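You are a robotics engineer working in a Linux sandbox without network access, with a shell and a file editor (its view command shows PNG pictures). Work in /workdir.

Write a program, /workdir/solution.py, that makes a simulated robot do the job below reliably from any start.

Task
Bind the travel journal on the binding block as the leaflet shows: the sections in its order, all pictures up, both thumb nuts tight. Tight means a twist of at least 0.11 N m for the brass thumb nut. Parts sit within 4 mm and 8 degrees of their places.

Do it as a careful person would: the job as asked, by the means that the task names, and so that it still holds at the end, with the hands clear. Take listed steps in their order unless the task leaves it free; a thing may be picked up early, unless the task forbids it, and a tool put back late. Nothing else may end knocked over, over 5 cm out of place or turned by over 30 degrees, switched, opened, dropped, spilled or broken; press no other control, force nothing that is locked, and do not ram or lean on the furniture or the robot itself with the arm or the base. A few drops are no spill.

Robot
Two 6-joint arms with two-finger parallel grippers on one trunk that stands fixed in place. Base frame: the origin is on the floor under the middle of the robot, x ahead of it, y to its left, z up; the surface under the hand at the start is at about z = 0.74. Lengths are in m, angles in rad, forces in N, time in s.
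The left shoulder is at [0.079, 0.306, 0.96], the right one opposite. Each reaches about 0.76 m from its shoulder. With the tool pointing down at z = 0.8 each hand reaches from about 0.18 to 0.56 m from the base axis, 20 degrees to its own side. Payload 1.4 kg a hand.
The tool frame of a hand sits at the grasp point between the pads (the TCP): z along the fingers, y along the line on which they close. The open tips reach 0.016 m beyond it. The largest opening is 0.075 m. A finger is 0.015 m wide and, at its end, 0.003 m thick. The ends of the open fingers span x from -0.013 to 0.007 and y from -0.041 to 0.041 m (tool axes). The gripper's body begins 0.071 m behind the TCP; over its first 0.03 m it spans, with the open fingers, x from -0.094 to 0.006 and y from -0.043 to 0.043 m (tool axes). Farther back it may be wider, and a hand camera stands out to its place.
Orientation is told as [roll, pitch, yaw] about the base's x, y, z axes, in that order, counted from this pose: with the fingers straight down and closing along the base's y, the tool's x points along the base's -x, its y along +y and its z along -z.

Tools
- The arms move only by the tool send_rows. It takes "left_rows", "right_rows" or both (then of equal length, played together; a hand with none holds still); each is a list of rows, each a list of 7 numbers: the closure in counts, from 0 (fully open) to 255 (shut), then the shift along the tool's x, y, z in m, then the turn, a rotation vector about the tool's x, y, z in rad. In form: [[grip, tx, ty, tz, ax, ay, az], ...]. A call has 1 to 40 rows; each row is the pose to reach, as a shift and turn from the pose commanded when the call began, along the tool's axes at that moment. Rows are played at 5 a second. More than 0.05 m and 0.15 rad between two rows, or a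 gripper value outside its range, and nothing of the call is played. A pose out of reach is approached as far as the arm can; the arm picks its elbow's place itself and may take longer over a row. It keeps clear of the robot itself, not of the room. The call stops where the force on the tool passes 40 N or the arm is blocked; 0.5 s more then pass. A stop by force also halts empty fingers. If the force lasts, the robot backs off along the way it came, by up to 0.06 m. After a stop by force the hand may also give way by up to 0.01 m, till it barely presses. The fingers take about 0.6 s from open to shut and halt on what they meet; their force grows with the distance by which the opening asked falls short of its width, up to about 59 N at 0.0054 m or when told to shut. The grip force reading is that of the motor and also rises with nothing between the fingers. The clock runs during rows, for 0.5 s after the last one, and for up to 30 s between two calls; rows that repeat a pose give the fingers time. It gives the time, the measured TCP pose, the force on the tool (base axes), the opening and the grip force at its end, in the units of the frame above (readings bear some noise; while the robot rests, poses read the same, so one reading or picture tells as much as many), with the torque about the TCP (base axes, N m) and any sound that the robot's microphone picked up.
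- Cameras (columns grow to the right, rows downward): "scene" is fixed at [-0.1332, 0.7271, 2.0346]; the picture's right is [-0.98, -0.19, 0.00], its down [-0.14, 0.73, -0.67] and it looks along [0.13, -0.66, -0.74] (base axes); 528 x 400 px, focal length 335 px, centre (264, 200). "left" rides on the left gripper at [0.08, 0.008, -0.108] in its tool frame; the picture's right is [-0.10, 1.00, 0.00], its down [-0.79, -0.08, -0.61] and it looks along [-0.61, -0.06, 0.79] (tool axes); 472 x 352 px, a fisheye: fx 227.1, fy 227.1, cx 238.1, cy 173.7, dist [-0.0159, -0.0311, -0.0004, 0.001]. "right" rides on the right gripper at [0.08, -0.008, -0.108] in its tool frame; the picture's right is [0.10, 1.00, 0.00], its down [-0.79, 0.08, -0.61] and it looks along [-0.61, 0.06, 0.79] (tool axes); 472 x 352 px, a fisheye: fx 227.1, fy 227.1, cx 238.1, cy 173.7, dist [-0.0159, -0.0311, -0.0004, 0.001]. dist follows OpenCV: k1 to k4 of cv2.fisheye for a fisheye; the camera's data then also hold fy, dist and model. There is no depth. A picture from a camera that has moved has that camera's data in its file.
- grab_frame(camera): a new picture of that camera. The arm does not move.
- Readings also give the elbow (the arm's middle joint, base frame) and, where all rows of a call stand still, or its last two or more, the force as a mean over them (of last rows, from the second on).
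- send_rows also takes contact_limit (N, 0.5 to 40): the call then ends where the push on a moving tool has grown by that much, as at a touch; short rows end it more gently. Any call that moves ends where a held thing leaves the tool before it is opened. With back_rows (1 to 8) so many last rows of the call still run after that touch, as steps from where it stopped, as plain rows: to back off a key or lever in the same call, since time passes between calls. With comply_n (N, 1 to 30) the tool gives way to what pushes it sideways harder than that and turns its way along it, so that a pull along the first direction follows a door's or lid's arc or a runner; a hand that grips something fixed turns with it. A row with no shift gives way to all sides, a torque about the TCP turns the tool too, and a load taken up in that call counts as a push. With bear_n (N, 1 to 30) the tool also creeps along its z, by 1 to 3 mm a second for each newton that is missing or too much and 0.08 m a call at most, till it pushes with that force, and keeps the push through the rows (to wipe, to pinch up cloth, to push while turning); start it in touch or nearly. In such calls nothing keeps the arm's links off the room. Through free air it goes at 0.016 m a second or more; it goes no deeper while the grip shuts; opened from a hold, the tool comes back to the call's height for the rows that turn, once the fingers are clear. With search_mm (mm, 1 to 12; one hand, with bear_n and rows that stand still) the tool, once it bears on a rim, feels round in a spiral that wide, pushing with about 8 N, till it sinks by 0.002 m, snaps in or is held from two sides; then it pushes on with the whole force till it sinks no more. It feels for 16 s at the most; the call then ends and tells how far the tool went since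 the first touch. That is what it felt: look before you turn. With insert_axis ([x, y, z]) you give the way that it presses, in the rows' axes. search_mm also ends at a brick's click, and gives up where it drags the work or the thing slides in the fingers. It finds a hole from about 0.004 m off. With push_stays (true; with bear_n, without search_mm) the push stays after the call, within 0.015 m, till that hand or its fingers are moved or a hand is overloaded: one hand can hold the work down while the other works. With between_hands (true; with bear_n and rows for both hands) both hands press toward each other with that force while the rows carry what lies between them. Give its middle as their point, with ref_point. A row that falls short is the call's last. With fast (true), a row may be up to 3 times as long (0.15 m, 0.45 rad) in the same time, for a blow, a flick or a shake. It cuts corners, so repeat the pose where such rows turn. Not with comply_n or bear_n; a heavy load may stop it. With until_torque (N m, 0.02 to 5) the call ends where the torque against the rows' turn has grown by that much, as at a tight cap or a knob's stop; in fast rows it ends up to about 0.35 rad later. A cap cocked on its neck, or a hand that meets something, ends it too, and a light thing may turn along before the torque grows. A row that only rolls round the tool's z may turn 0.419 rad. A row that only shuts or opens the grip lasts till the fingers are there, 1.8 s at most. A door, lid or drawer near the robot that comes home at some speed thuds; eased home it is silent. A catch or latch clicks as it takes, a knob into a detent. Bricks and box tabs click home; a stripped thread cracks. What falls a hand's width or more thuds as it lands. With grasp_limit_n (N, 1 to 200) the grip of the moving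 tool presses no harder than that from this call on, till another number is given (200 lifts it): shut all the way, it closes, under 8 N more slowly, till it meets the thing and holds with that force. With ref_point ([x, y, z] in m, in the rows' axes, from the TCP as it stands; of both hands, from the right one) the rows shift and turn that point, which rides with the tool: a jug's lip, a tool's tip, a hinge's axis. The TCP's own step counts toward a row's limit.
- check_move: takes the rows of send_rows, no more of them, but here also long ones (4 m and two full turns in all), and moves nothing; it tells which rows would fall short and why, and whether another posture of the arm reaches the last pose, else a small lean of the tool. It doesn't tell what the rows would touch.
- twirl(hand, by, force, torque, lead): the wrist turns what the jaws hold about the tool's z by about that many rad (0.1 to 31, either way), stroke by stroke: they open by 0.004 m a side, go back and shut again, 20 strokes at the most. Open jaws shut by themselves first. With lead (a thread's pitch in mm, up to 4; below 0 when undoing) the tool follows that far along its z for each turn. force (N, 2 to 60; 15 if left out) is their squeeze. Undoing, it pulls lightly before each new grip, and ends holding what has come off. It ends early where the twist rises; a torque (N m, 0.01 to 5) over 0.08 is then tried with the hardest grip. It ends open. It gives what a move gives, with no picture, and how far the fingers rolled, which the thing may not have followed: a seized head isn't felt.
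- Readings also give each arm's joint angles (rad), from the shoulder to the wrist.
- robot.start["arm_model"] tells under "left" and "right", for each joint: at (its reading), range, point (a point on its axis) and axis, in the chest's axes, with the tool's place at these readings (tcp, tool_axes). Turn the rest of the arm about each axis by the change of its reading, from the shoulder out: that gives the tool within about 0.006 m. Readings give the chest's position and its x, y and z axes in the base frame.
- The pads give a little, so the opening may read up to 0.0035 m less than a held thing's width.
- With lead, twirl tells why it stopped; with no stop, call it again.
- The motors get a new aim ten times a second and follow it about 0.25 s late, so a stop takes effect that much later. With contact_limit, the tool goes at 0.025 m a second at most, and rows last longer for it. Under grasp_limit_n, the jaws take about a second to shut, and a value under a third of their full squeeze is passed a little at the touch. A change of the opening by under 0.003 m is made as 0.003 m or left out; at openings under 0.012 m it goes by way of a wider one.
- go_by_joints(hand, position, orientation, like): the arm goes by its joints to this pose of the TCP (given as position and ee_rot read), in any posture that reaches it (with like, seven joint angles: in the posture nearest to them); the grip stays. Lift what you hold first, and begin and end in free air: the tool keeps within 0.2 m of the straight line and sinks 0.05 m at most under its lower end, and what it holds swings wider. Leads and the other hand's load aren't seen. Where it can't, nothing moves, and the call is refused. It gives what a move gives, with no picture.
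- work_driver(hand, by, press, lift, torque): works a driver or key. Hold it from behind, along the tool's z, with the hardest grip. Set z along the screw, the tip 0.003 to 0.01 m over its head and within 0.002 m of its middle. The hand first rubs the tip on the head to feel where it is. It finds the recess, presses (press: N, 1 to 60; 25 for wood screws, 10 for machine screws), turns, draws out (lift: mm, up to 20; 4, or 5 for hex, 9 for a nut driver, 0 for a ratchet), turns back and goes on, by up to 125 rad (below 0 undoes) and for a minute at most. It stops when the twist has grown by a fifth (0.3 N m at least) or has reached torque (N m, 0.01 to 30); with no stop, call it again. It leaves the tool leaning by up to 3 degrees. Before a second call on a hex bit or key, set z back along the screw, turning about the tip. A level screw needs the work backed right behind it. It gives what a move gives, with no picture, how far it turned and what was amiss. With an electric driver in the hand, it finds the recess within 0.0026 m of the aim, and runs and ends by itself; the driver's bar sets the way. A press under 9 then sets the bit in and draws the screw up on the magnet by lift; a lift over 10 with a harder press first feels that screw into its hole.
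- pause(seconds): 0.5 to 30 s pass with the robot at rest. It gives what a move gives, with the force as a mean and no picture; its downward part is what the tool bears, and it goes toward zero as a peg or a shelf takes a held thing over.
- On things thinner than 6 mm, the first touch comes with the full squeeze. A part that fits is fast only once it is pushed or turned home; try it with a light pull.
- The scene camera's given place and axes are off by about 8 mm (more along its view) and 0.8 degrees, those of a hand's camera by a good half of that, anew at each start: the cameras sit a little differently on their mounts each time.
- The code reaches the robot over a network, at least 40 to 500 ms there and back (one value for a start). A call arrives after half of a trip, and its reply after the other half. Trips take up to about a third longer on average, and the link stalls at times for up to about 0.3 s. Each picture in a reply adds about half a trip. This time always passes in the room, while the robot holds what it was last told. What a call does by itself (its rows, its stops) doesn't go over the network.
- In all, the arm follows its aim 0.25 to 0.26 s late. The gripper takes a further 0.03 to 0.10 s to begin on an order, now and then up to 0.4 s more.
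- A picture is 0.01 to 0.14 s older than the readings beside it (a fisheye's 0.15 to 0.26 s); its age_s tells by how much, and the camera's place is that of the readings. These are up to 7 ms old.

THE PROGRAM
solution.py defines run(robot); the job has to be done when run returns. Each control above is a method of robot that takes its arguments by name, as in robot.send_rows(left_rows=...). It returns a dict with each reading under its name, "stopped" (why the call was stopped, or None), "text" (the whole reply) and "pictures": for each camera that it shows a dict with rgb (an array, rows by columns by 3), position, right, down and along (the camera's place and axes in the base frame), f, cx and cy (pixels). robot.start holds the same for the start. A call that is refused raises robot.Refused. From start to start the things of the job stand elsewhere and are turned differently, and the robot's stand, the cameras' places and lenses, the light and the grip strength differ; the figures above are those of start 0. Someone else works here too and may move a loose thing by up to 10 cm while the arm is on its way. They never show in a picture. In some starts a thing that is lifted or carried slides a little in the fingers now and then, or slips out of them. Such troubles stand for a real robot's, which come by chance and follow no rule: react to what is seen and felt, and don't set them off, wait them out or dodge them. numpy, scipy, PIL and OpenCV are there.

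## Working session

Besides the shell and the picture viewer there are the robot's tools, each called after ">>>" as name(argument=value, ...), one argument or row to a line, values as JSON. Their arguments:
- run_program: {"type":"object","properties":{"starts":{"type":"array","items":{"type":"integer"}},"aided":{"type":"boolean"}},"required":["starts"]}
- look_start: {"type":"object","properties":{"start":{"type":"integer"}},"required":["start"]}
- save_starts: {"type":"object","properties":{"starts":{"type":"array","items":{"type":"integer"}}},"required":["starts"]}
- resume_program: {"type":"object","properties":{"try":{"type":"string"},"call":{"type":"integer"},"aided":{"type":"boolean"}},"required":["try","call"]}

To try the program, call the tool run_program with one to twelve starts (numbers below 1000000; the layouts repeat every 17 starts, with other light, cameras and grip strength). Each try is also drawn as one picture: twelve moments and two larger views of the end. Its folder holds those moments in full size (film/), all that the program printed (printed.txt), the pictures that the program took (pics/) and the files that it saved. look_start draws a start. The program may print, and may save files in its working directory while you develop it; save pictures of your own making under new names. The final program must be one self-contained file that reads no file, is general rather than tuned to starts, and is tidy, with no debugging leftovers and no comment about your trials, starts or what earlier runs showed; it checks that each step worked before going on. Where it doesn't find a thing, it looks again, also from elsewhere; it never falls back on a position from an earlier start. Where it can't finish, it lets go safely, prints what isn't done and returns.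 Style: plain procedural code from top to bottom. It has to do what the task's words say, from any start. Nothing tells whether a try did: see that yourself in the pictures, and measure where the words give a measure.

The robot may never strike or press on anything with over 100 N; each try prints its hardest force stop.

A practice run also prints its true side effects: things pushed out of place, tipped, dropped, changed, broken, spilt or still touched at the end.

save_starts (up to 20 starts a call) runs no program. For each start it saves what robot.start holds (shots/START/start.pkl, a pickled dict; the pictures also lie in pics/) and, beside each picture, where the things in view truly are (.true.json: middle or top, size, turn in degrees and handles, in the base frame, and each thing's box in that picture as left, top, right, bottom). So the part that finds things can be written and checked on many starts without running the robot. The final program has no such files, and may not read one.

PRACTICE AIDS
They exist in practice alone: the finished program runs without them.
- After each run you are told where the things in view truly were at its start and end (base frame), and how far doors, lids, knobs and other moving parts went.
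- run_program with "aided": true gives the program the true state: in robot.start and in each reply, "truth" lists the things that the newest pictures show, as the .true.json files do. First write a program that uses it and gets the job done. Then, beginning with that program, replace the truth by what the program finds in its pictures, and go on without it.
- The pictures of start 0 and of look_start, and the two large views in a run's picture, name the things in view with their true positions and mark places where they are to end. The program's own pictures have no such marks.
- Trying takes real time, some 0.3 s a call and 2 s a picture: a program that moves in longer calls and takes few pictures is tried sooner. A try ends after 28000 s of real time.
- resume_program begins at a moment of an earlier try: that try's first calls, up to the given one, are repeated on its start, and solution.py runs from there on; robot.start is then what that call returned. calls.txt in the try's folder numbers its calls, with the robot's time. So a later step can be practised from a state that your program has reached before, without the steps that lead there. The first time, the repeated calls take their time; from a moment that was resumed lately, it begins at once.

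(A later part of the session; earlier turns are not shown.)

```bash
cd /workdir && cat src/30_arms.py && cat dry.py dry.sh build.py
```

```text
# ---------------------------------------------------------------- moving the soft arms

FULL_OPENING = 0.075
GEAR_PLAY = 1e-3 * np.array([3.5, 0, 0, 3, 1, 2])
WORK_POSTURE = np.array([0.0, 0.6, 1.55, 1.0, np.pi / 2, 0.0])
BEAM_FRONT, BEAM_BOTTOM, BEAM_TOP = 0.149, 0.796, 0.853
JOINT_GIVE = 1e-3 * np.array([0, 3.7, -8.4, -14.3, -25.8, 0])


def camera_pose(picture):
    axes = np.array([picture["right"], picture["down"], picture["along"]]).T
    return pose(picture["position"], turn(turn_of(axes)))


def new_arm(hand, start):
    q, picture = read_joints(start, hand), start["pictures"][hand]
    tool = forward(hand, q)
    mount = inverse(tool) @ camera_pose(picture)
    return Record(hand=hand, q=q, play=np.zeros(6), command=tool, sense=np.zeros(6),
                  gap=FULL_OPENING, opening=FULL_OPENING, twist=0.0, berth=0.022, held=None, mount=mount,
                  lens=make_lens(picture), offsets=np.zeros(6), shift=np.zeros(3), wrist=np.eye(4))


def tool_at(arm, q):
    """Where the fingers truly are when the joints read q."""
    return shifted(forward(arm.hand, q + arm.offsets + JOINT_GIVE * (q - WORK_POSTURE)), arm.shift) @ arm.wrist


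def tool_of(arm):
    return tool_at(arm, arm.q + arm.play)


def joints_at(arm, T):
    q = joints_for(arm.hand, shifted(T @ inverse(arm.wrist), -arm.shift)) - arm.offsets
    return WORK_POSTURE + (q - WORK_POSTURE) / (1 + JOINT_GIVE)


def joint_room(q):
    """How far the joint nearest to its limit is from it."""
    return np.minimum(q - JOINT_LOW, JOINT_HIGH - q).min(-1)


def body_room(arm, q, gap=FULL_OPENING):
    """How far the hand may still come toward the robot's crossbeam and shoulders."""
    tips = gap / 2 + 0.0035
    corners = [(x, side * y, z) for side in (1, -1) for x, y, z in (
        (0.006, tips, 0.016), (-0.006, tips, 0.016), (0.006, tips + 0.014, -0.035), (-0.114, 0.045, -0.035), (0.095, 0.012, -0.121),
        (-0.053, 0.063, -0.054), (0.001, 0.063, -0.054), (-0.053, 0.063, -0.067), (0.001, 0.063, -0.067))]
    x, y, z = np.moveaxis(apply(forward(arm.hand, q), corners), -1, 0)
    beam = np.linalg.norm(np.maximum([x - BEAM_FRONT, np.abs(y) - 0.426, z - BEAM_TOP, BEAM_BOTTOM - z], 0), axis=0)
    shoulder = np.linalg.norm([x - SHOULDER_X, np.abs(y) - SHOULDER_Y, np.maximum(z - 1.0, 0)], axis=0) - 0.05
    return np.minimum(beam, shoulder).min(-1) - arm.berth


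def room_at(arm, poses, gap=FULL_OPENING):
    """The joint angles for many poses, and the room that is left there; a millimetre from the body counts as 0.02 rad."""
    q = joints_at(arm, poses)
    room = joint_room(q)
    near = (poses[..., 0, 3] < 0.35) & (room > -0.1)
    room[near] = np.minimum(room[near], 20 * body_room(arm, q[near], gap))
    return q, room


def friction(hand, q):
    """How far each joint sags past its command, and how far it trails it."""
    wrist = chain(hand, q)[2][4]
    out = np.hypot(wrist[0] - SHOULDER_X, wrist[1] - SIDE[hand] * SHOULDER_Y) - 0.4
    return (1e-3 * np.array([0, 3 + 12 * out, 2.5, 0, 0, 0]),
            1e-3 * np.array([5.8, 22.5 + 62 * out, 12.5, 9, 10, 8.5]))


def take_up_play(arm, q):
    arm.play = np.clip(arm.play - (q - arm.q), -GEAR_PLAY, GEAR_PLAY)
    arm.q = q


def take_readings(job, reply):
    for hand, arm in job.arms.items():
        take_up_play(arm, read_joints(reply, hand))
        arm.opening, arm.twist = reply[hand + "_opening"], reply[hand + "_ft_torque"][2]


def pin_command(job, arm):
    """Commands the pose that the arm has, so that the commanded pose is known again."""
    arm.command = forward(arm.hand, np.clip(arm.q - friction(arm.hand, arm.q)[0], JOINT_LOW - 0.03, JOINT_HIGH + 0.03))
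    angles = Rotation.from_matrix(arm.command[:3, :3] @ TOOL_DOWN).as_euler("xyz")
    try:
        take_readings(job, job.robot.go_by_joints(hand=arm.hand, position=arm.command[:3, 3].tolist(),
                                                  orientation=angles.tolist()))
    except job.robot.Refused:
        take_readings(job, job.robot.pause(seconds=0.5))
    arm.sense = np.zeros(6)


def send(job, arm, commands, **options):
    """Plays commanded poses, one a row. Returns why the robot stopped, or None."""
    poses = [arm.command]
    for T in commands:
        step = difference(T, poses[-1])
        count = int(max(np.linalg.norm(step[:3]) / 0.048, np.linalg.norm(step[3:]) / 0.145)) + 1
        poses += [between(poses[-1], T, k / count) for k in range(1, count + 1)]
    grip = float(np.clip(255 * (1 - arm.gap / FULL_OPENING), 0, 255))
    poses = poses[1:]
    while poses:
        rows = []
        for T in poses[:40]:
            relative = inverse(arm.command) @ T
            rows.append([grip] + relative[:3, 3].tolist() + turn_of(relative[:3, :3]).tolist())
            if np.linalg.norm(rows[-1][4:]) > 2.8:
                break
        reply = job.robot.send_rows(**{arm.hand + "_rows": rows}, **options)
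        arm.command, poses = poses[len(rows) - 1], poses[len(rows):]
        take_readings(job, reply)
        if reply["stopped"] or "out of reach" in reply["text"]:
            arm.berth += 0.003 * ("robot's body" in reply["text"])
            for each in job.arms.values():
                pin_command(job, each)
            return reply["stopped"] or "a pose was out of reach"
    return None


def command_for(arm, motors):
    return forward(arm.hand, np.clip(motors, JOINT_LOW - (0, 0, 0.1, 0.04, 0.04, 0.035), JOINT_HIGH + 0.035))


def follow(job, arm, path, rest=2, **options):
    """Leads the arm along joint angles, commanding each joint ahead by its friction."""
    level, sense = arm.q + arm.play, np.zeros(6)
    levels, senses = [level], [sense]
    for q in path:
        moving = np.abs(q - level) > 0.002
        sense = np.where(moving, np.sign(q - level), sense)
        level = np.where(moving | (sense * (q - level) > 0), q, level)
        levels.append(level)
        senses.append(sense)
    commands = []
    for level, sense, coming in zip(levels, senses, senses[1:] + senses[-1:]):
        sag, band = friction(arm.hand, level)
        lead = np.where(coming != sense, 0.7 * coming, sense)
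        motor = level + np.where(lead == 0, -arm.play, lead * (band + GEAR_PLAY))
        commands.append(command_for(arm, motor - sag))
    for level in levels[1:len(levels) // 2]:
        take_up_play(arm, level)
    arm.sense = senses[-1]
    stopped = send(job, arm, commands + commands[-1:] * rest, **options)
    if stopped:
        raise RuntimeError("the %s arm was stopped: %s" % (arm.hand, stopped))


def eased(length, limit):
    """Shares of a way, one a row, that start and end gently; length and limit are in the same unit."""
    count = int(np.ceil(length / limit))
    steps = np.minimum(np.minimum(np.arange(1, count + 3), np.arange(count + 2, 0, -1)) ** 1.5 / 5, 1)
    return np.cumsum(steps) / steps.sum()


def straight_path(arm, start, goal, speed):
    step = difference(goal, start)
    length = max(np.linalg.norm(step[:3]), 0.2 * np.linalg.norm(step[3:]), 1e-6)
    return [joints_at(arm, between(start, goal, share)) for share in eased(length, speed / 5)]


def move(job, arm, *goals, speed=0.05, rest=2):
    """Moves the fingers in straight lines through the poses."""
    path, start = [], tool_of(arm)
    for goal in goals:
        path += straight_path(arm, start, goal, speed)
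        start = goal
    if min(joint_room(q) for q in path) < min(-0.06, joint_room(arm.q) - 0.03):
        raise RuntimeError("a pose is out of the %s arm's reach" % arm.hand)
    follow(job, arm, path, rest)


def sunk(arm, q, point, height):
    """The joint angles at which the shoulder alone has brought a point of the tool to this height."""
    for _ in range(3):
        at = apply(tool_at(arm, q), point)
        q = q + np.eye(6)[1] * (at[2] - height) / (bearing(arm, at)[1] - 0.02)
    return q


def correction(q, slopes, error, movers):
    """A small step of the joints that takes an error away; those that are of little use are left alone."""
    give = movers * np.array([0.005, 0.012, 0.008, 0.02, 0.02, 0.03]) ** 2
    for _ in range(3):
        step = give * (slopes.T @ np.linalg.solve(slopes * give @ slopes.T + np.eye(6), error))
        stuck = np.where(step > 0, q + step > JOINT_HIGH + 0.02, q + step < JOINT_LOW - 0.02)
        give = np.where(stuck | (np.linalg.norm(slopes * step, axis=0) < 0.35), 0, give)
    return np.where(give > 0, step, 0)


def settle(job, arm, goal, point=(0, 0, 0.012), within=(0.0007, 0.001, 0.02, 0.012), tries=5, ahead=False):
    """Corrects what friction left: within holds the level, height, tilt and turn errors allowed at a point of the tool.

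    The wrist does it if it can, as it moves more finely. With ahead, the goal is to be met when the shoulder sinks.
    """
    allowed = np.array(within)[[0, 0, 1, 2, 2, 3]]
    goal = goal @ pose(point)

    def miss(q):
        return difference(goal, tool_at(arm, sunk(arm, q, point, goal[2, 3]) if ahead else q) @ pose(point)) / allowed

    for attempt in range(tries + 1):
        q = arm.q + arm.play
        error = miss(q)
        worst = max(np.hypot(*error[:2]), np.abs(error[2:]).max())
        if attempt == tries or worst < 1:
            return worst
        slopes = np.array([(error - miss(q + 1e-4 * e)) / 1e-4 for e in np.eye(6)]).T
        step = correction(q, slopes, error, np.array([0, not ahead, 0, 1, 1, 1]))
        if np.abs(error - slopes @ step).max() > 0.8:
            step = correction(q, slopes, error, np.array([1, not ahead, 1, 1, 1, 1]))
        sag, band = friction(arm.hand, q)
        sense = np.sign(step)
        fresh = q + step - sag + sense * (band + GEAR_PLAY)
        further = np.clip(joints_for(arm.hand, arm.command) + 0.9 * step, fresh - 0.008, fresh + 0.008)
        motors = np.where(sense == 0, arm.q - sag, np.where(sense == arm.sense, further, fresh))
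        arm.sense = sense
        stopped = send(job, arm, [command_for(arm, motors)] * 3)
        if stopped:
            raise RuntimeError("the %s arm was stopped: %s" % (arm.hand, stopped))


def set_grip(job, arm, gap, force=None, rows=2):
    """Opens or shuts the fingers to a gap while the joints stay where they are."""
    arm.gap, arm.sense = gap, np.zeros(6)
    still = forward(arm.hand, arm.q - friction(arm.hand, arm.q)[0])
    send(job, arm, [still] * rows, **({"grasp_limit_n": force} if force else {}))


def look(job, arm):
    picture = job.robot.grab_frame(camera=arm.hand)["pictures"][arm.hand]
    return placed(Record(arm=arm, q=arm.q + arm.play, lens=arm.lens, image=picture["rgb"].astype(np.float32) / GREY,
                         clear=clear_mask(arm.lens, arm.mount, arm.opening)))


def placed(view):
    """Sets the view's camera pose by what is now known of the arm."""
    view.T = tool_at(view.arm, view.q) @ view.arm.mount
    return view


# ---------------------------------------------------------------- learning where the hands truly are

# Per arm: six joint offsets, the fingers' error in the work posture, and a shift and turn of the hand.
ERROR_SPREAD = np.array([0.012, 0.018, 0.018, 0.06, 0.04, 0.06, 0.003, 0.003, 0.008] + [0.0012] * 3 + [0.006] * 3)
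POSE_NOISE = np.diag([0.0007] * 3 + [0.004] * 3) ** 2


def set_errors(arm, errors):
    arm.offsets = errors[:6]
    arm.shift = errors[6:9] + (forward(arm.hand, WORK_POSTURE) - forward(arm.hand, WORK_POSTURE + arm.offsets))[:3, 3]
    arm.wrist = pose(errors[9:12], turn(errors[12:]))


def note_sighting(job, view, fit, place):
    """Keeps a sighting of a thing that lies level; place is shared by all sightings of it at that spot."""
    weight = fit.info @ np.linalg.inv(3 * np.eye(6) + POSE_NOISE @ fit.info)
    job.sightings.append(Record(arm=view.arm, q=view.q, seen=inverse(view.T @ inverse(view.arm.mount)) @ fit.T,
                                weight=(weight + weight.T) / 2, place=place))


def calibrate(job, rounds=2):
    """Finds the arms' errors and the things' places that agree best with all sightings."""
    places = list({id(s.place): s.place for s in job.sightings}.values())
    column = {id(place): 30 + 3 * k for k, place in enumerate(places)}
    home = {hand: jacobian(hand, WORK_POSTURE)[:3] for hand in HANDS}
    prior = np.r_[np.tile(ERROR_SPREAD ** -2.0, 2), np.ones(3 * len(places))]
    for _ in range(rounds):
        normal, slope = np.diag(prior), -prior * np.r_[job.errors, np.zeros(3 * len(places))]
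        for s in job.sightings:
            _, axes, points = chain(s.arm.hand, s.q + s.arm.offsets)
            tool = tool_at(s.arm, s.q)
            thing, R = tool @ s.seen, tool[:3, :3]
            slopes = np.zeros((6, 18))
            slopes[:, :6] = np.vstack([np.cross(axes, thing[:3, 3] - s.arm.shift - points).T - home[s.arm.hand], np.transpose(axes)])
            slopes[:3, 6:9], slopes[:3, 9:12] = np.eye(3), R
            slopes[:, 12:15] = np.vstack([np.cross(R.T, thing[:3, 3] - tool[:3, 3]).T, R])
            slopes[[0, 1, 5], [15, 16, 17]] = -1
            error = difference(s.place.T, thing)
            weight = s.weight / (1 + error @ s.weight @ error / 25)
            at = np.r_[15 * HANDS.index(s.arm.hand) + np.arange(15), column[id(s.place)] + np.arange(3)]
            normal[np.ix_(at, at)] += slopes.T @ weight @ slopes
            slope[at] += slopes.T @ weight @ error
        step = np.linalg.solve(normal, slope)
        job.errors = job.errors + step[:30]
        for k, hand in enumerate(HANDS):
            set_errors(job.arms[hand], job.errors[15 * k:15 * k + 15])
        for place in places:
            x, y, yaw = step[column[id(place)]:][:3]
            place.T = nudged(place.T, np.array([x, y, 0, 0, 0, yaw]))
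# offline dry run of the planner: motions are replaced by teleports
import dv
from data import *
import time
D=alldata(); deg=np.degrees
def desc(p):
    g=p.grasp; R=g.T[:3,:3]
    return f"{p.arm.hand[0].upper()}{p.cost:.1f}"+(f"[u{g.point[0]*1e3:.0f},t{deg(g.tilt):.0f},r{deg(np.arcsin(R[2,1])):.0f}]" if p.cost>2.2 else '')
def f_pick(job,name,plan):
    out.append(('>' if plan.goal.floor else '')+desc(plan)); plan.arm.held=Record(name=name); del job.things[name]; return True
def f_put(job,arm,goal):
    n=arm.held.name; arm.held=None; T=goal.T
    if n in PAINTS: job.things[n]=thing_at(levelled(T,REST_Z+thickness(n)))
    else:
        st=T if is_lying(T) else levelled(T@pose(R=turn((0,np.pi*(T[2,2]<0),0))),0)
        job.things[n]=thing_at(pose(np.r_[T[:2,3],goal.floor-TABLE_Z+table_height(st,kind_of(n))],st[:3,:3])); out.append(f'({T[0,3]:.2f},{T[1,3]:.2f}{"L" if is_lying(T) else ""})')
_hook=dv.plan_hook
def f_hook(job,name,c,d,l):
    h=_hook(job,name,c,d,l); out.append(f'hook:{name[:5]}{l*1e3:.0f}'+(f'/{deg(np.arccos(-h.first[2,2])):.0f}' if h else '/NONE')); return h
no=lambda *a,**k:None
dv.pick=f_pick; dv.put_down=f_put; dv.plan_hook=f_hook; dv.find=no; dv.travel=no; dv.move=no; dv.settle=no
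for s,(j0,V) in D.items():
    if len(sys.argv)>1 and str(s) not in sys.argv[1:]: continue
    t0=time.time(); job=Record(arms=j0.arms,things={n:thing_at(j0.things[n].T) for n in FLAT_THINGS},bare=np.zeros(TABLE_POINTS.shape[:2]),failed_grasps=[])
    for a in job.arms.values(): a.held=None; a.berth=0.022
    job.rests={n:levelled(job.things[n].T,REST_Z) for n in PAINTS}
    for v in V:
        if v.tag.startswith('survey'): note_bare_table(job,v)
    if len(sys.argv)==2: cv2.imwrite('v/a.png',cv2.resize(job.bare[::-1,::-1].astype(np.uint8)*255,None,fx=2,fy=2))
    nn=list(NUTS); ww=list(WASHERS)
    for k,c,yaw,tilt in smalls(j0):
        if k=='bar': job.things['bar']=thing_at(flat_pose(*c[:2],c[2]-.0295,yaw)) if not tilt else thing_at(agreed_places([(v,f) for v in V if v.tag.startswith('survey') for f in spot_small(v,'bar')],'bar')[0].T)
        if k=='nut' and nn: job.things[nn.pop(0)]=thing_at(resting(job,pose(c),'nut') if not tilt else flat_pose(*c[:2],.74,yaw)@LYING_NUT)
        if k=='washer' and ww: job.things[ww.pop(0)]=thing_at(pose(np.r_[c[:2],.7585]))
    B=job.things['block'].T; line=[]
    for name in ['bar','back']+list(SECTION_PAINTS)+['front']+WASHERS+NUTS:
        out=[]
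        if name=='bar': seat=POCKET; goals=[goal_at(B@POCKET@flat_pose(0,0,0,a),slant_cost=2) for a in (0,np.pi)]; rise=.03
        elif name in PAINTS: seat=pose((0,0,stack_height(job)+thickness(name))); goals=[goal_at(shifted(B@seat,UP*.013),slant_cost=1)]; rise=.05-seat[2,3]
        else:
            h=HOLES[int(name[0]=='s')]; seat=pose(h+(0,0,.0415 if 'wash' in name else .056)); goals=[goal_at(flat_pose(*apply(B,h+(0,0,.056)),a),slant_cost=9) for a in np.arange(24)*np.pi/12]; rise=.016
        try: dv.fetch(job,name,goals,rise).arm.held=None
        except RuntimeError as e: out=out[:5]+['FAIL']
        note_on_block(job,name,seat); line+=[name.split()[-1][:2]+':'+' '.join(out)]*(len(out)>1 or len(out[0])>4 or out[0]=='FAIL')
    for n in NUTS:
        try: p=plan_strokes(job,n); line.append(f'{p.arm.hand[0]}t{deg(p.tilt):.0f}:{p.high-p.low:.1f}')
        except RuntimeError: line.append('NOSTROKE')
    print(s,' | '.join(line),f'{time.time()-t0:.0f}s',flush=True)
export OMP_NUM_THREADS=1; python dry.py 0 1 2 3 4 5 6 7 > v/d1.txt 2>&1 & python dry.py 8 9 10 11 12 13 14 16 > v/d2.txt 2>&1; wait; cat v/d1.txt v/d2.txt
# build.py [final] | [resume RUN STEP] [stop STEP]
import glob,sys
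s=''.join(open(f).read() for f in sorted(glob.glob('/workdir/src/*.py'))); a=sys.argv[1:]
if 'final' not in a:
    h=open('/workdir/harness.py').read()
    if 'resume' in a:
        i=a.index('resume'); h=h.replace('RESUME = None',f'RESUME = ({a[i+1]!r}, {int(a[i+2])})')
        import pickle; print('call',pickle.load(open(f'/workdir/runs/{a[i+1]}/ck_{a[i+2]}.pkl','rb'))[0])
    if 'stop' in a: h=h.replace('STOP_AFTER = None',f'STOP_AFTER = {int(a[a.index("stop")+1])}')
    s+='\n'+h
open('/workdir/solution.py','w').write(s); compile(s,'solution.py','exec'); print(len(s.splitlines()),'lines')
```

```bash
cd /workdir && cat src/55_grasps.py
```

```text
# ---------------------------------------------------------------- choosing a grasp

PAD_POINT = np.array([-0.001, 0, 0.0105])
GRIP_FORCE = {"plate": 25, "bar": 25, "washer": 15, "nut": 15}


def grasp(point, yaw, tilt, roll, width, cost=0.0, lowest=None, spare=0.013):
    """A tool pose in an upright frame with the pads' ends round a point; the higher fingertip may be set to a height."""
    R = hand_turn(yaw, tilt, roll)
    T = pose(point - R @ PAD_POINT, R)
    if lowest is not None:
        tips = [apply(T, [(0.005, y, TIP_DEPTH), (-0.0058, y, TIP_DEPTH)])[:, 2].min() for y in (width / 2, -width / 2)]
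        T = shifted(T, UP * (lowest - max(tips)))
    return Record(T=T, point=np.array(point, float), width=width, gap=min(width + spare, FULL_OPENING), cost=cost, tilt=tilt)


def plate_grasps(name):
    """Grasps across the plate's width, by its long edges; the shallow ones are for a plate on a flat top."""
    grasps = []
    for yaw in (0, np.pi):
        for u in (-0.073, -0.033, -0.018, 0, 0.018, 0.033, 0.073):
            for tilt in np.radians((-33, -24, -12, 0, 12, 24, 33, 39)):
                cost = abs(u + 0.015) * 8 + 0.6 * abs(tilt) + (0.7 if yaw else 0) + (abs(u) > 0.05)
                grasps.append(grasp((u, 0, 0), yaw, tilt, 0, 2 * PLATE_HALF[1], cost + 3 + 3 * abs(tilt), 0.0005 - thickness(name)))
                for roll in np.radians((0, -3, 3, -6, 6, -9, 9, -12, 12)):
                    lowest = -thickness(name) - 0.002 - 0.002 * abs(np.sin(tilt)) + 0.01 * abs(roll)
                    grasps.append(grasp((u, 0, 0), yaw, tilt, roll, 2 * PLATE_HALF[1], cost + 9 * abs(roll), lowest))
    return grasps


def bar_grasps():
    """Grasps across both posts of the standing bar, or by one of them."""
    tilts = np.radians(np.arange(-32, 57, 8))
    both = [grasp((0, 0, 0.04), yaw, tilt, roll, 2 * (POST_Y + POST_RADIUS), abs(tilt - 0.15) + 9 * abs(roll), spare=0.018)
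            for yaw in (0, np.pi) for tilt in tilts for roll in (0, -0.08, 0.08)]
    return both + [grasp((0, y, 0.04), yaw, tilt, 0, 2 * POST_RADIUS, 2 + abs(tilt), spare=0.016)
                   for y in (POST_Y, -POST_Y) for yaw in np.arange(12) * np.pi / 6 for tilt in tilts]


def ring_grasps(radius, lowest):
    """Grasps across a standing nut or washer."""
    return [grasp((0, 0, 0), yaw, tilt, roll, 2 * radius, 1.5 * abs(tilt) + 9 * abs(roll), lowest)
            for yaw in np.arange(24) * np.pi / 12 for tilt in np.radians((-20, -10, 0, 10, 20, 30, 37, 43, 48))
            for roll in ((0, -0.15, 0.15) if tilt > 0.6 else (0,))]


def lying_grasps(name, T):
    """Grasps along the level y axis of a bar or nut that lies on its side; round one post or a nut, they may roll far."""
    floor = TABLE_Z + T[2, 3] - table_height(T, kind_of(name))
    rolls = np.radians((0, -10, 10, -20, 20, -30, 30))
    holds = [((0, 0, 0), 2 * NUT_RADIUS, 0, rolls[:5])]
    if name == "bar":
        holds = [((0, 0, 0.028), 2 * (POST_Y + POST_RADIUS), 0, (0, -0.07, 0.07))]
        holds += [((0, y, z), 2 * POST_RADIUS, 2, rolls) for y in (POST_Y, -POST_Y) for z in (0.018, 0.03)]
    grasps = []
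    for point, width, cost, rolls in holds:
        for side, tilt, roll in product((np.pi / 2, -np.pi / 2), np.radians(np.arange(-35, 46, 5)), rolls):
            g = grasp(apply(T, point), np.arctan2(T[1, 1], T[0, 1]) + side, tilt, roll, width, cost + 4 * abs(roll), spare=0.011)
            g.T = inverse(T) @ shifted(g.T, UP * (floor + 0.0008 - apply(g.T, hand_points(g.gap)[:2 * len(FINGER_HULL)])[:, 2].min()))
            g.point = np.array(point, float)
            if apply(inverse(g.T), point)[2] < TIP_DEPTH - 0.002:
                grasps.append(g)
    return grasps


def is_lying(T):
    return abs(T[2, 2]) < 0.7


def grasps_for(name, T):
    kind = kind_of(name)
    if kind == "plate":
        return plate_grasps(name)
    if is_lying(T):
        return lying_grasps(name, T)
    if kind == "washer":
        on_peg = abs(T[2, 3] - PEG_Z - WASHER_HEIGHT / 2) < 0.001
        return ring_grasps(WASHER_RADIUS, -0.006 if on_peg else 0.0003 - WASHER_HEIGHT / 2)
    return bar_grasps() if kind == "bar" else ring_grasps(NUT_RADIUS, -0.0045)


def strain(arm, poses, rise, gap=FULL_OPENING):
    """What it costs the arm to be at these poses and a little above them; infinite where it cannot."""
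    joints, room = room_at(arm, np.array([shifted(poses, UP * z) for z in (0, rise)]), gap)
    room, bend = room.min(0), joints[..., 2].min(0) - JOINT_LOW[2]
    across = np.maximum(-SIDE[arm.hand] * joints[0, ..., 0] - 0.85, 0)
    return np.where(room < 0, np.inf, 0.6 * np.exp(-np.abs(bend) / 0.25) + 0.5 * np.exp(-np.abs(room) / 0.1) + 12 * across)


def doubts(job, name, T, grasps):
    """What speaks against each grasp: that it failed before, or that the hand comes low over unknown things."""
    poses = T @ np.array([g.T for g in grasps])
    costs = np.zeros(len(grasps))
    for failed in job.failed_grasps:
        near = np.linalg.norm(poses[:, :3, 3] - failed[:3, 3], axis=1) < 0.012
        costs += 1.5 * near * (np.abs(poses[:, :3, 1] @ failed[:3, 1]) > 0.85) * (poses[:, :3, 2] @ failed[:3, 2] > 0.97)
    if name not in PAINTS and T[2, 3] < table_height(T, kind_of(name)) + 0.003:
        points = apply(poses, hand_points(grasps[0].gap))
        local, corners = apply(inverse(T), points), corners_of(name)
        own = ((local > corners.min(0) - 0.003) & (local < corners.max(0) + 0.003)).all(-1)
        costs += np.minimum(0.1 * ((points[..., 2] < TABLE_Z + 0.021) & ~own & ~is_bare(job, points)).sum(1), 1.5)
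    return costs


def arrival_costs(arm, grasps, goals, rise):
    """What it costs the arm to be at each goal with each grasp."""
    poses = np.array([goal.T for goal in goals]) @ np.array([[g.T] for g in grasps])
    slants = np.array([[max(abs(g.tilt) - 0.3, 0)] for g in grasps]) * [goal.slant_cost for goal in goals]
    return strain(arm, poses, rise) + slants + [goal.cost for goal in goals]


def plan_move(job, name, T, grasps, goals, rise, arms=None):
    """The cheapest arm, grasp and goal that take a thing from pose T (None if it is held) to one of the goals, or None."""
    if not goals or not grasps:
        return None
    arms = arms or list(job.arms.values())
    holds = np.array([g.T for g in grasps])
    own_costs = np.array([g.cost for g in grasps]) + (0 if T is None else doubts(job, name, T, grasps))
    costs = np.full((len(arms), len(grasps), len(goals)), np.inf)
    for k, arm in enumerate(arms):
        first = own_costs + (0 if T is None else strain(arm, T @ holds, 0.015))
        able = np.flatnonzero(np.isfinite(first))
        if len(able):
            costs[k, able] = first[able, None] + arrival_costs(arm, [grasps[i] for i in able], goals, rise)
    boxes, fitting, tests = obstacles(job, [name]), {}, 0
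    first_boxes = obstacles(job) if name == "bar" else boxes
    for index in np.argsort(costs, axis=None)[:np.isfinite(costs).sum()]:
        k, i, j = np.unravel_index(index, costs.shape)
        if i not in fitting:
            fitting[i] = T is None or hand_fits(first_boxes, T @ holds[i], grasps[i].gap)
        tests += fitting[i]
        if fitting[i] and hand_fits(boxes, goals[j].T @ holds[i], grasps[i].gap):
            return Record(arm=arms[k], grasp=grasps[i], goal=goals[j], cost=costs[k, i, j])
        if tests > 3000:
            break
    return None


def goal_at(T, cost=0.0, slant_cost=0.0, floor=None):
    """A pose to bring a thing to; floor is the height of what it is put down on, if it is a stop on the way."""
    return Record(T=T, cost=cost, slant_cost=slant_cost, floor=floor)


def outline_points(name):
    return np.vstack([border(low[0], high[0], low[1], high[1], 0.008) + (0, 0, z)
                      for low, high in boxes_of(name) for z in np.linspace(low[2], high[2], 2 + int((high[2] - low[2]) / 0.01))])


def spare_places(job, name, T):
    """Goals where a thing can be put down to be taken anew; those between the arms come first."""
    boxes = obstacles(job, [name], rests=False)
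    empty = [rest for rest in job.rests.values() if clearance(boxes, apply(rest, patch(-0.085, 0.085, -0.028, 0.028, 0.014) + 0.002 * UP)).min() > 0.005]
    if name in PAINTS:
        return [goal_at(rest @ flat_pose(0, 0, thickness(name) + 0.001, yaw), floor=REST_Z) for rest in empty for yaw in (0, np.pi)]
    size = 0.05 if name == "bar" else 0.03
    room = cv2.distanceTransform(np.pad(job.bare > 0, 1).astype(np.uint8), cv2.DIST_L2, 5)[1:-1, 1:-1] * TABLE_CELL
    points = TABLE_POINTS[::4, ::4][(room > size)[::4, ::4]]
    points = list(points[clearance(obstacles(job, [name]), points) > size]) + [rest[:3, 3] + (TRAY_Z - REST_Z) * UP for rest in empty]
    chosen = []
    for point in sorted(points, key=lambda p: np.hypot(p[0] - 0.35, p[1]))[:600]:
        if point[0] > 0.24 and all(np.linalg.norm(point - other) > 0.05 for other in chosen):
            chosen.append(point)
    stances = [(np.eye(4), 0)]
    if is_lying(T):
        stances = [(pose(R=turn((0, lean + flip, 0))), 3 * abs(lean)) for lean in (0, -0.15, 0.15, -0.3, 0.3)
                   for flip in ((0,) if name == "bar" else (0, np.pi))] + [(pose(R=(LYING_BAR if name == "bar" else LYING_NUT)[:3, :3]), 4)]
    goals = []
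    for point in chosen[:14]:
        for stance, cost in stances:
            height = 0.005 - apply(stance, corners_of(name))[:, 2].min()
            goals += [goal_at(flat_pose(*(point + UP * height), yaw) @ stance, cost + np.hypot(point[0] - 0.35, point[1]), floor=point[2])
                      for yaw in np.arange(18) * np.pi / 9]
    return goals


def upright(T):
    """The pose that a thing takes when it is stood down from this one."""
    return levelled(T @ pose(R=turn((0, np.pi * (T[2, 2] < 0), 0))), T[2, 3])


def stops_for(job, name, stops, goals, rise):
    """The places to stop at, each with what it will cost to go on from there to one of the goals."""
    if not stops:
        return stops
    grasps = grasps_for(name, np.eye(4))
    holds, onward = np.array([g.T for g in grasps]), np.full(len(stops), 7.0)
    places, index = np.unique(np.round([upright(stop.T)[:2].ravel() for stop in stops], 2), axis=0, return_index=True, return_inverse=True)[1:]
    starts = np.array([upright(stops[k].T) for k in places])
    for arm in job.arms.values():
        ends = [g.cost for g in grasps] + arrival_costs(arm, grasps, goals, rise).min(1)
        best = np.argsort(ends)[:60]
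        onward = np.minimum(onward, (ends[best] + strain(arm, starts[:, None] @ holds[best], 0.015)).min(1)[index.ravel()])
    for stop, cost in zip(stops, onward):
        stop.cost += 1.3 + (4 if is_lying(stop.T) else cost)
    return stops


# ---------------------------------------------------------------- sliding far things nearer

FINGER_ROOM = 0.018


def borne(job, T):
    """Whether a plate's middle is well over the rails of the rests."""
    offsets = [v for u, v, _ in (apply(inverse(rest), T[:3, 3]) for rest in job.rests.values()) if abs(u) < 0.025 and abs(v) < 0.1]
    return bool(offsets) and min(offsets) < 0.02 and max(offsets) > -0.02


def pushed(T, contact, direction, length):
    """Where a plate gets to when a point of it is pushed along, as friction spread over it makes it turn."""
    for _ in range(int(round(length / 0.0025))):
        lever = T[:3, :3] @ contact
        spin = UP * np.cross(lever, 0.0025 * direction)[2] / (0.052 ** 2 + lever @ lever)
        T = nudged(T, np.r_[0.0025 * direction - np.cross(spin, lever), spin])
    return T


def free_way(job, name, contact, direction, length):
    """How far a thing can be pushed, and the loose plate that has to go ahead of it, if there is one."""
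    T = job.things[name].T
    racked = name in PAINTS and borne(job, T)
    movable = [other for other, thing in job.things.items() if racked and other in PAINTS and other != name and thing.on_block is None
               and abs((thing.T[:3, 3] - T[:3, 3]) @ T[:3, 0]) < 0.03 and 0 < (thing.T[:3, 3] - T[:3, 3]) @ direction < 0.25]
    boxes, corners = obstacles(job, [name] + movable, rests=not racked), corners_of(name)
    way = 0.0
    for step in np.arange(0.005, length + 0.005, 0.005):
        moved = pushed(T, contact, direction, step)
        ahead = apply(moved, outline_points(name)) + (0.014 if racked else 0.003) * direction
        new = clearance(Record(into=inverse(T)[None], low=corners.min(0) - 0.005, high=corners.max(0) + 0.005), ahead) > 0
        if clearance(boxes, ahead).min() < 0.001:
            break
        if not (borne(job, moved) if racked else is_bare(job, ahead[new]).sum() >= 0.95 * new.sum()):
            break
        way = step
    return way, min(movable, key=lambda other: distance(job.things[other].T, T), default=None)


def plan_slide(job, name):
    """The slide that brings a thing nearest to a handy distance from the robot, or None.

    A plate on a short rest cannot go far; one of its ends is swung round instead.
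    """
    T = job.things[name].T
    middle = apply(T, corners_of(name).mean(0))
    arm = min(job.arms.values(), key=lambda arm: bearing(arm, middle)[1])

    def shortfall(point):
        return max(bearing(arm, point)[1] - (0.51 if name in PAINTS else 0.56), 0.243 - point[0])

    angle = 0.0 if middle[0] < 0.243 else bearing(arm, middle)[0] + np.pi
    directions = [turn((0, 0, angle + off))[:, 0] for off in (0, 0.35, -0.35, 0.7, -0.7)]
    contact, length = np.zeros(3), min(shortfall(middle) / 0.9, 0.15)
    if name in PAINTS and borne(job, T):
        wanted = directions[0]
        directions = [unit(T[:3, 1] * (1, 1, 0)) * np.sign(T[:3, 1] @ wanted)]
        if not borne(job, shifted(T, min(length, 0.045) * directions[0])):
            contact, length = np.array([0.07 * np.sign(T[:3, 0] @ wanted), 0, 0]), min(length, 0.04)
    options = []
    for direction in directions if shortfall(middle) > 0.01 else ():
        way, _ = free_way(job, name, contact, direction, length)
        options.append(Record(contact=contact, direction=direction, length=way, short=shortfall(middle + way * direction)))
    return min((option for option in options if option.length > 0.008), key=lambda option: option.short, default=None)


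def plan_hook(job, name, contact, direction, length):
    """The arm, and the poses between which its shut fingertips push a thing from behind."""
    T = job.things[name].T
    points = apply(T, outline_points(name))
    middle = apply(T, contact + (0, 0, 0.014 * (name == "bar")))
    in_line = np.abs((points - middle) @ np.cross(direction, UP)) < 0.012
    behind = -((points[in_line] - middle) @ direction).min()
    bottom, top = points[in_line, 2].min(), points[in_line, 2].max()
    boxes, options = obstacles(job, [name]), []
    for lean, yaw, (depth, margin, cost) in product(np.radians(np.arange(0, 59, 3)), (np.pi / 2, -np.pi / 2),
                                                    ((1, 0.005, 0), (0.65, 0.001, 1))):
        R = turn(-lean * np.cross(direction, UP)) @ hand_turn(np.arctan2(-direction[1], -direction[0]) + yaw, 0)
        hull = hand_points(0) @ R.T
        height = top - depth * (top - max(bottom - 0.001, TABLE_Z + 0.002)) - hull[:, 2].min()
        front = (hull[hull[:, 2] + height < top + 0.001] @ direction).max()
        touch = np.r_[middle[:2], height] - (behind + front) * direction
        first, last = pose(touch - margin * direction, R), pose(touch + length * direction, R)
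        options += [Record(arm=arm, first=first, last=last, cost=cost + 2 * lean + strain(arm, np.array([first, last]), 0.01, 0).sum())
                    for arm in job.arms.values()]
    for option in sorted(options, key=lambda option: option.cost):
        if np.isfinite(option.cost) and all(hand_fits(boxes, P, 0) for P in (option.first, option.last)):
            return option
    return None
```

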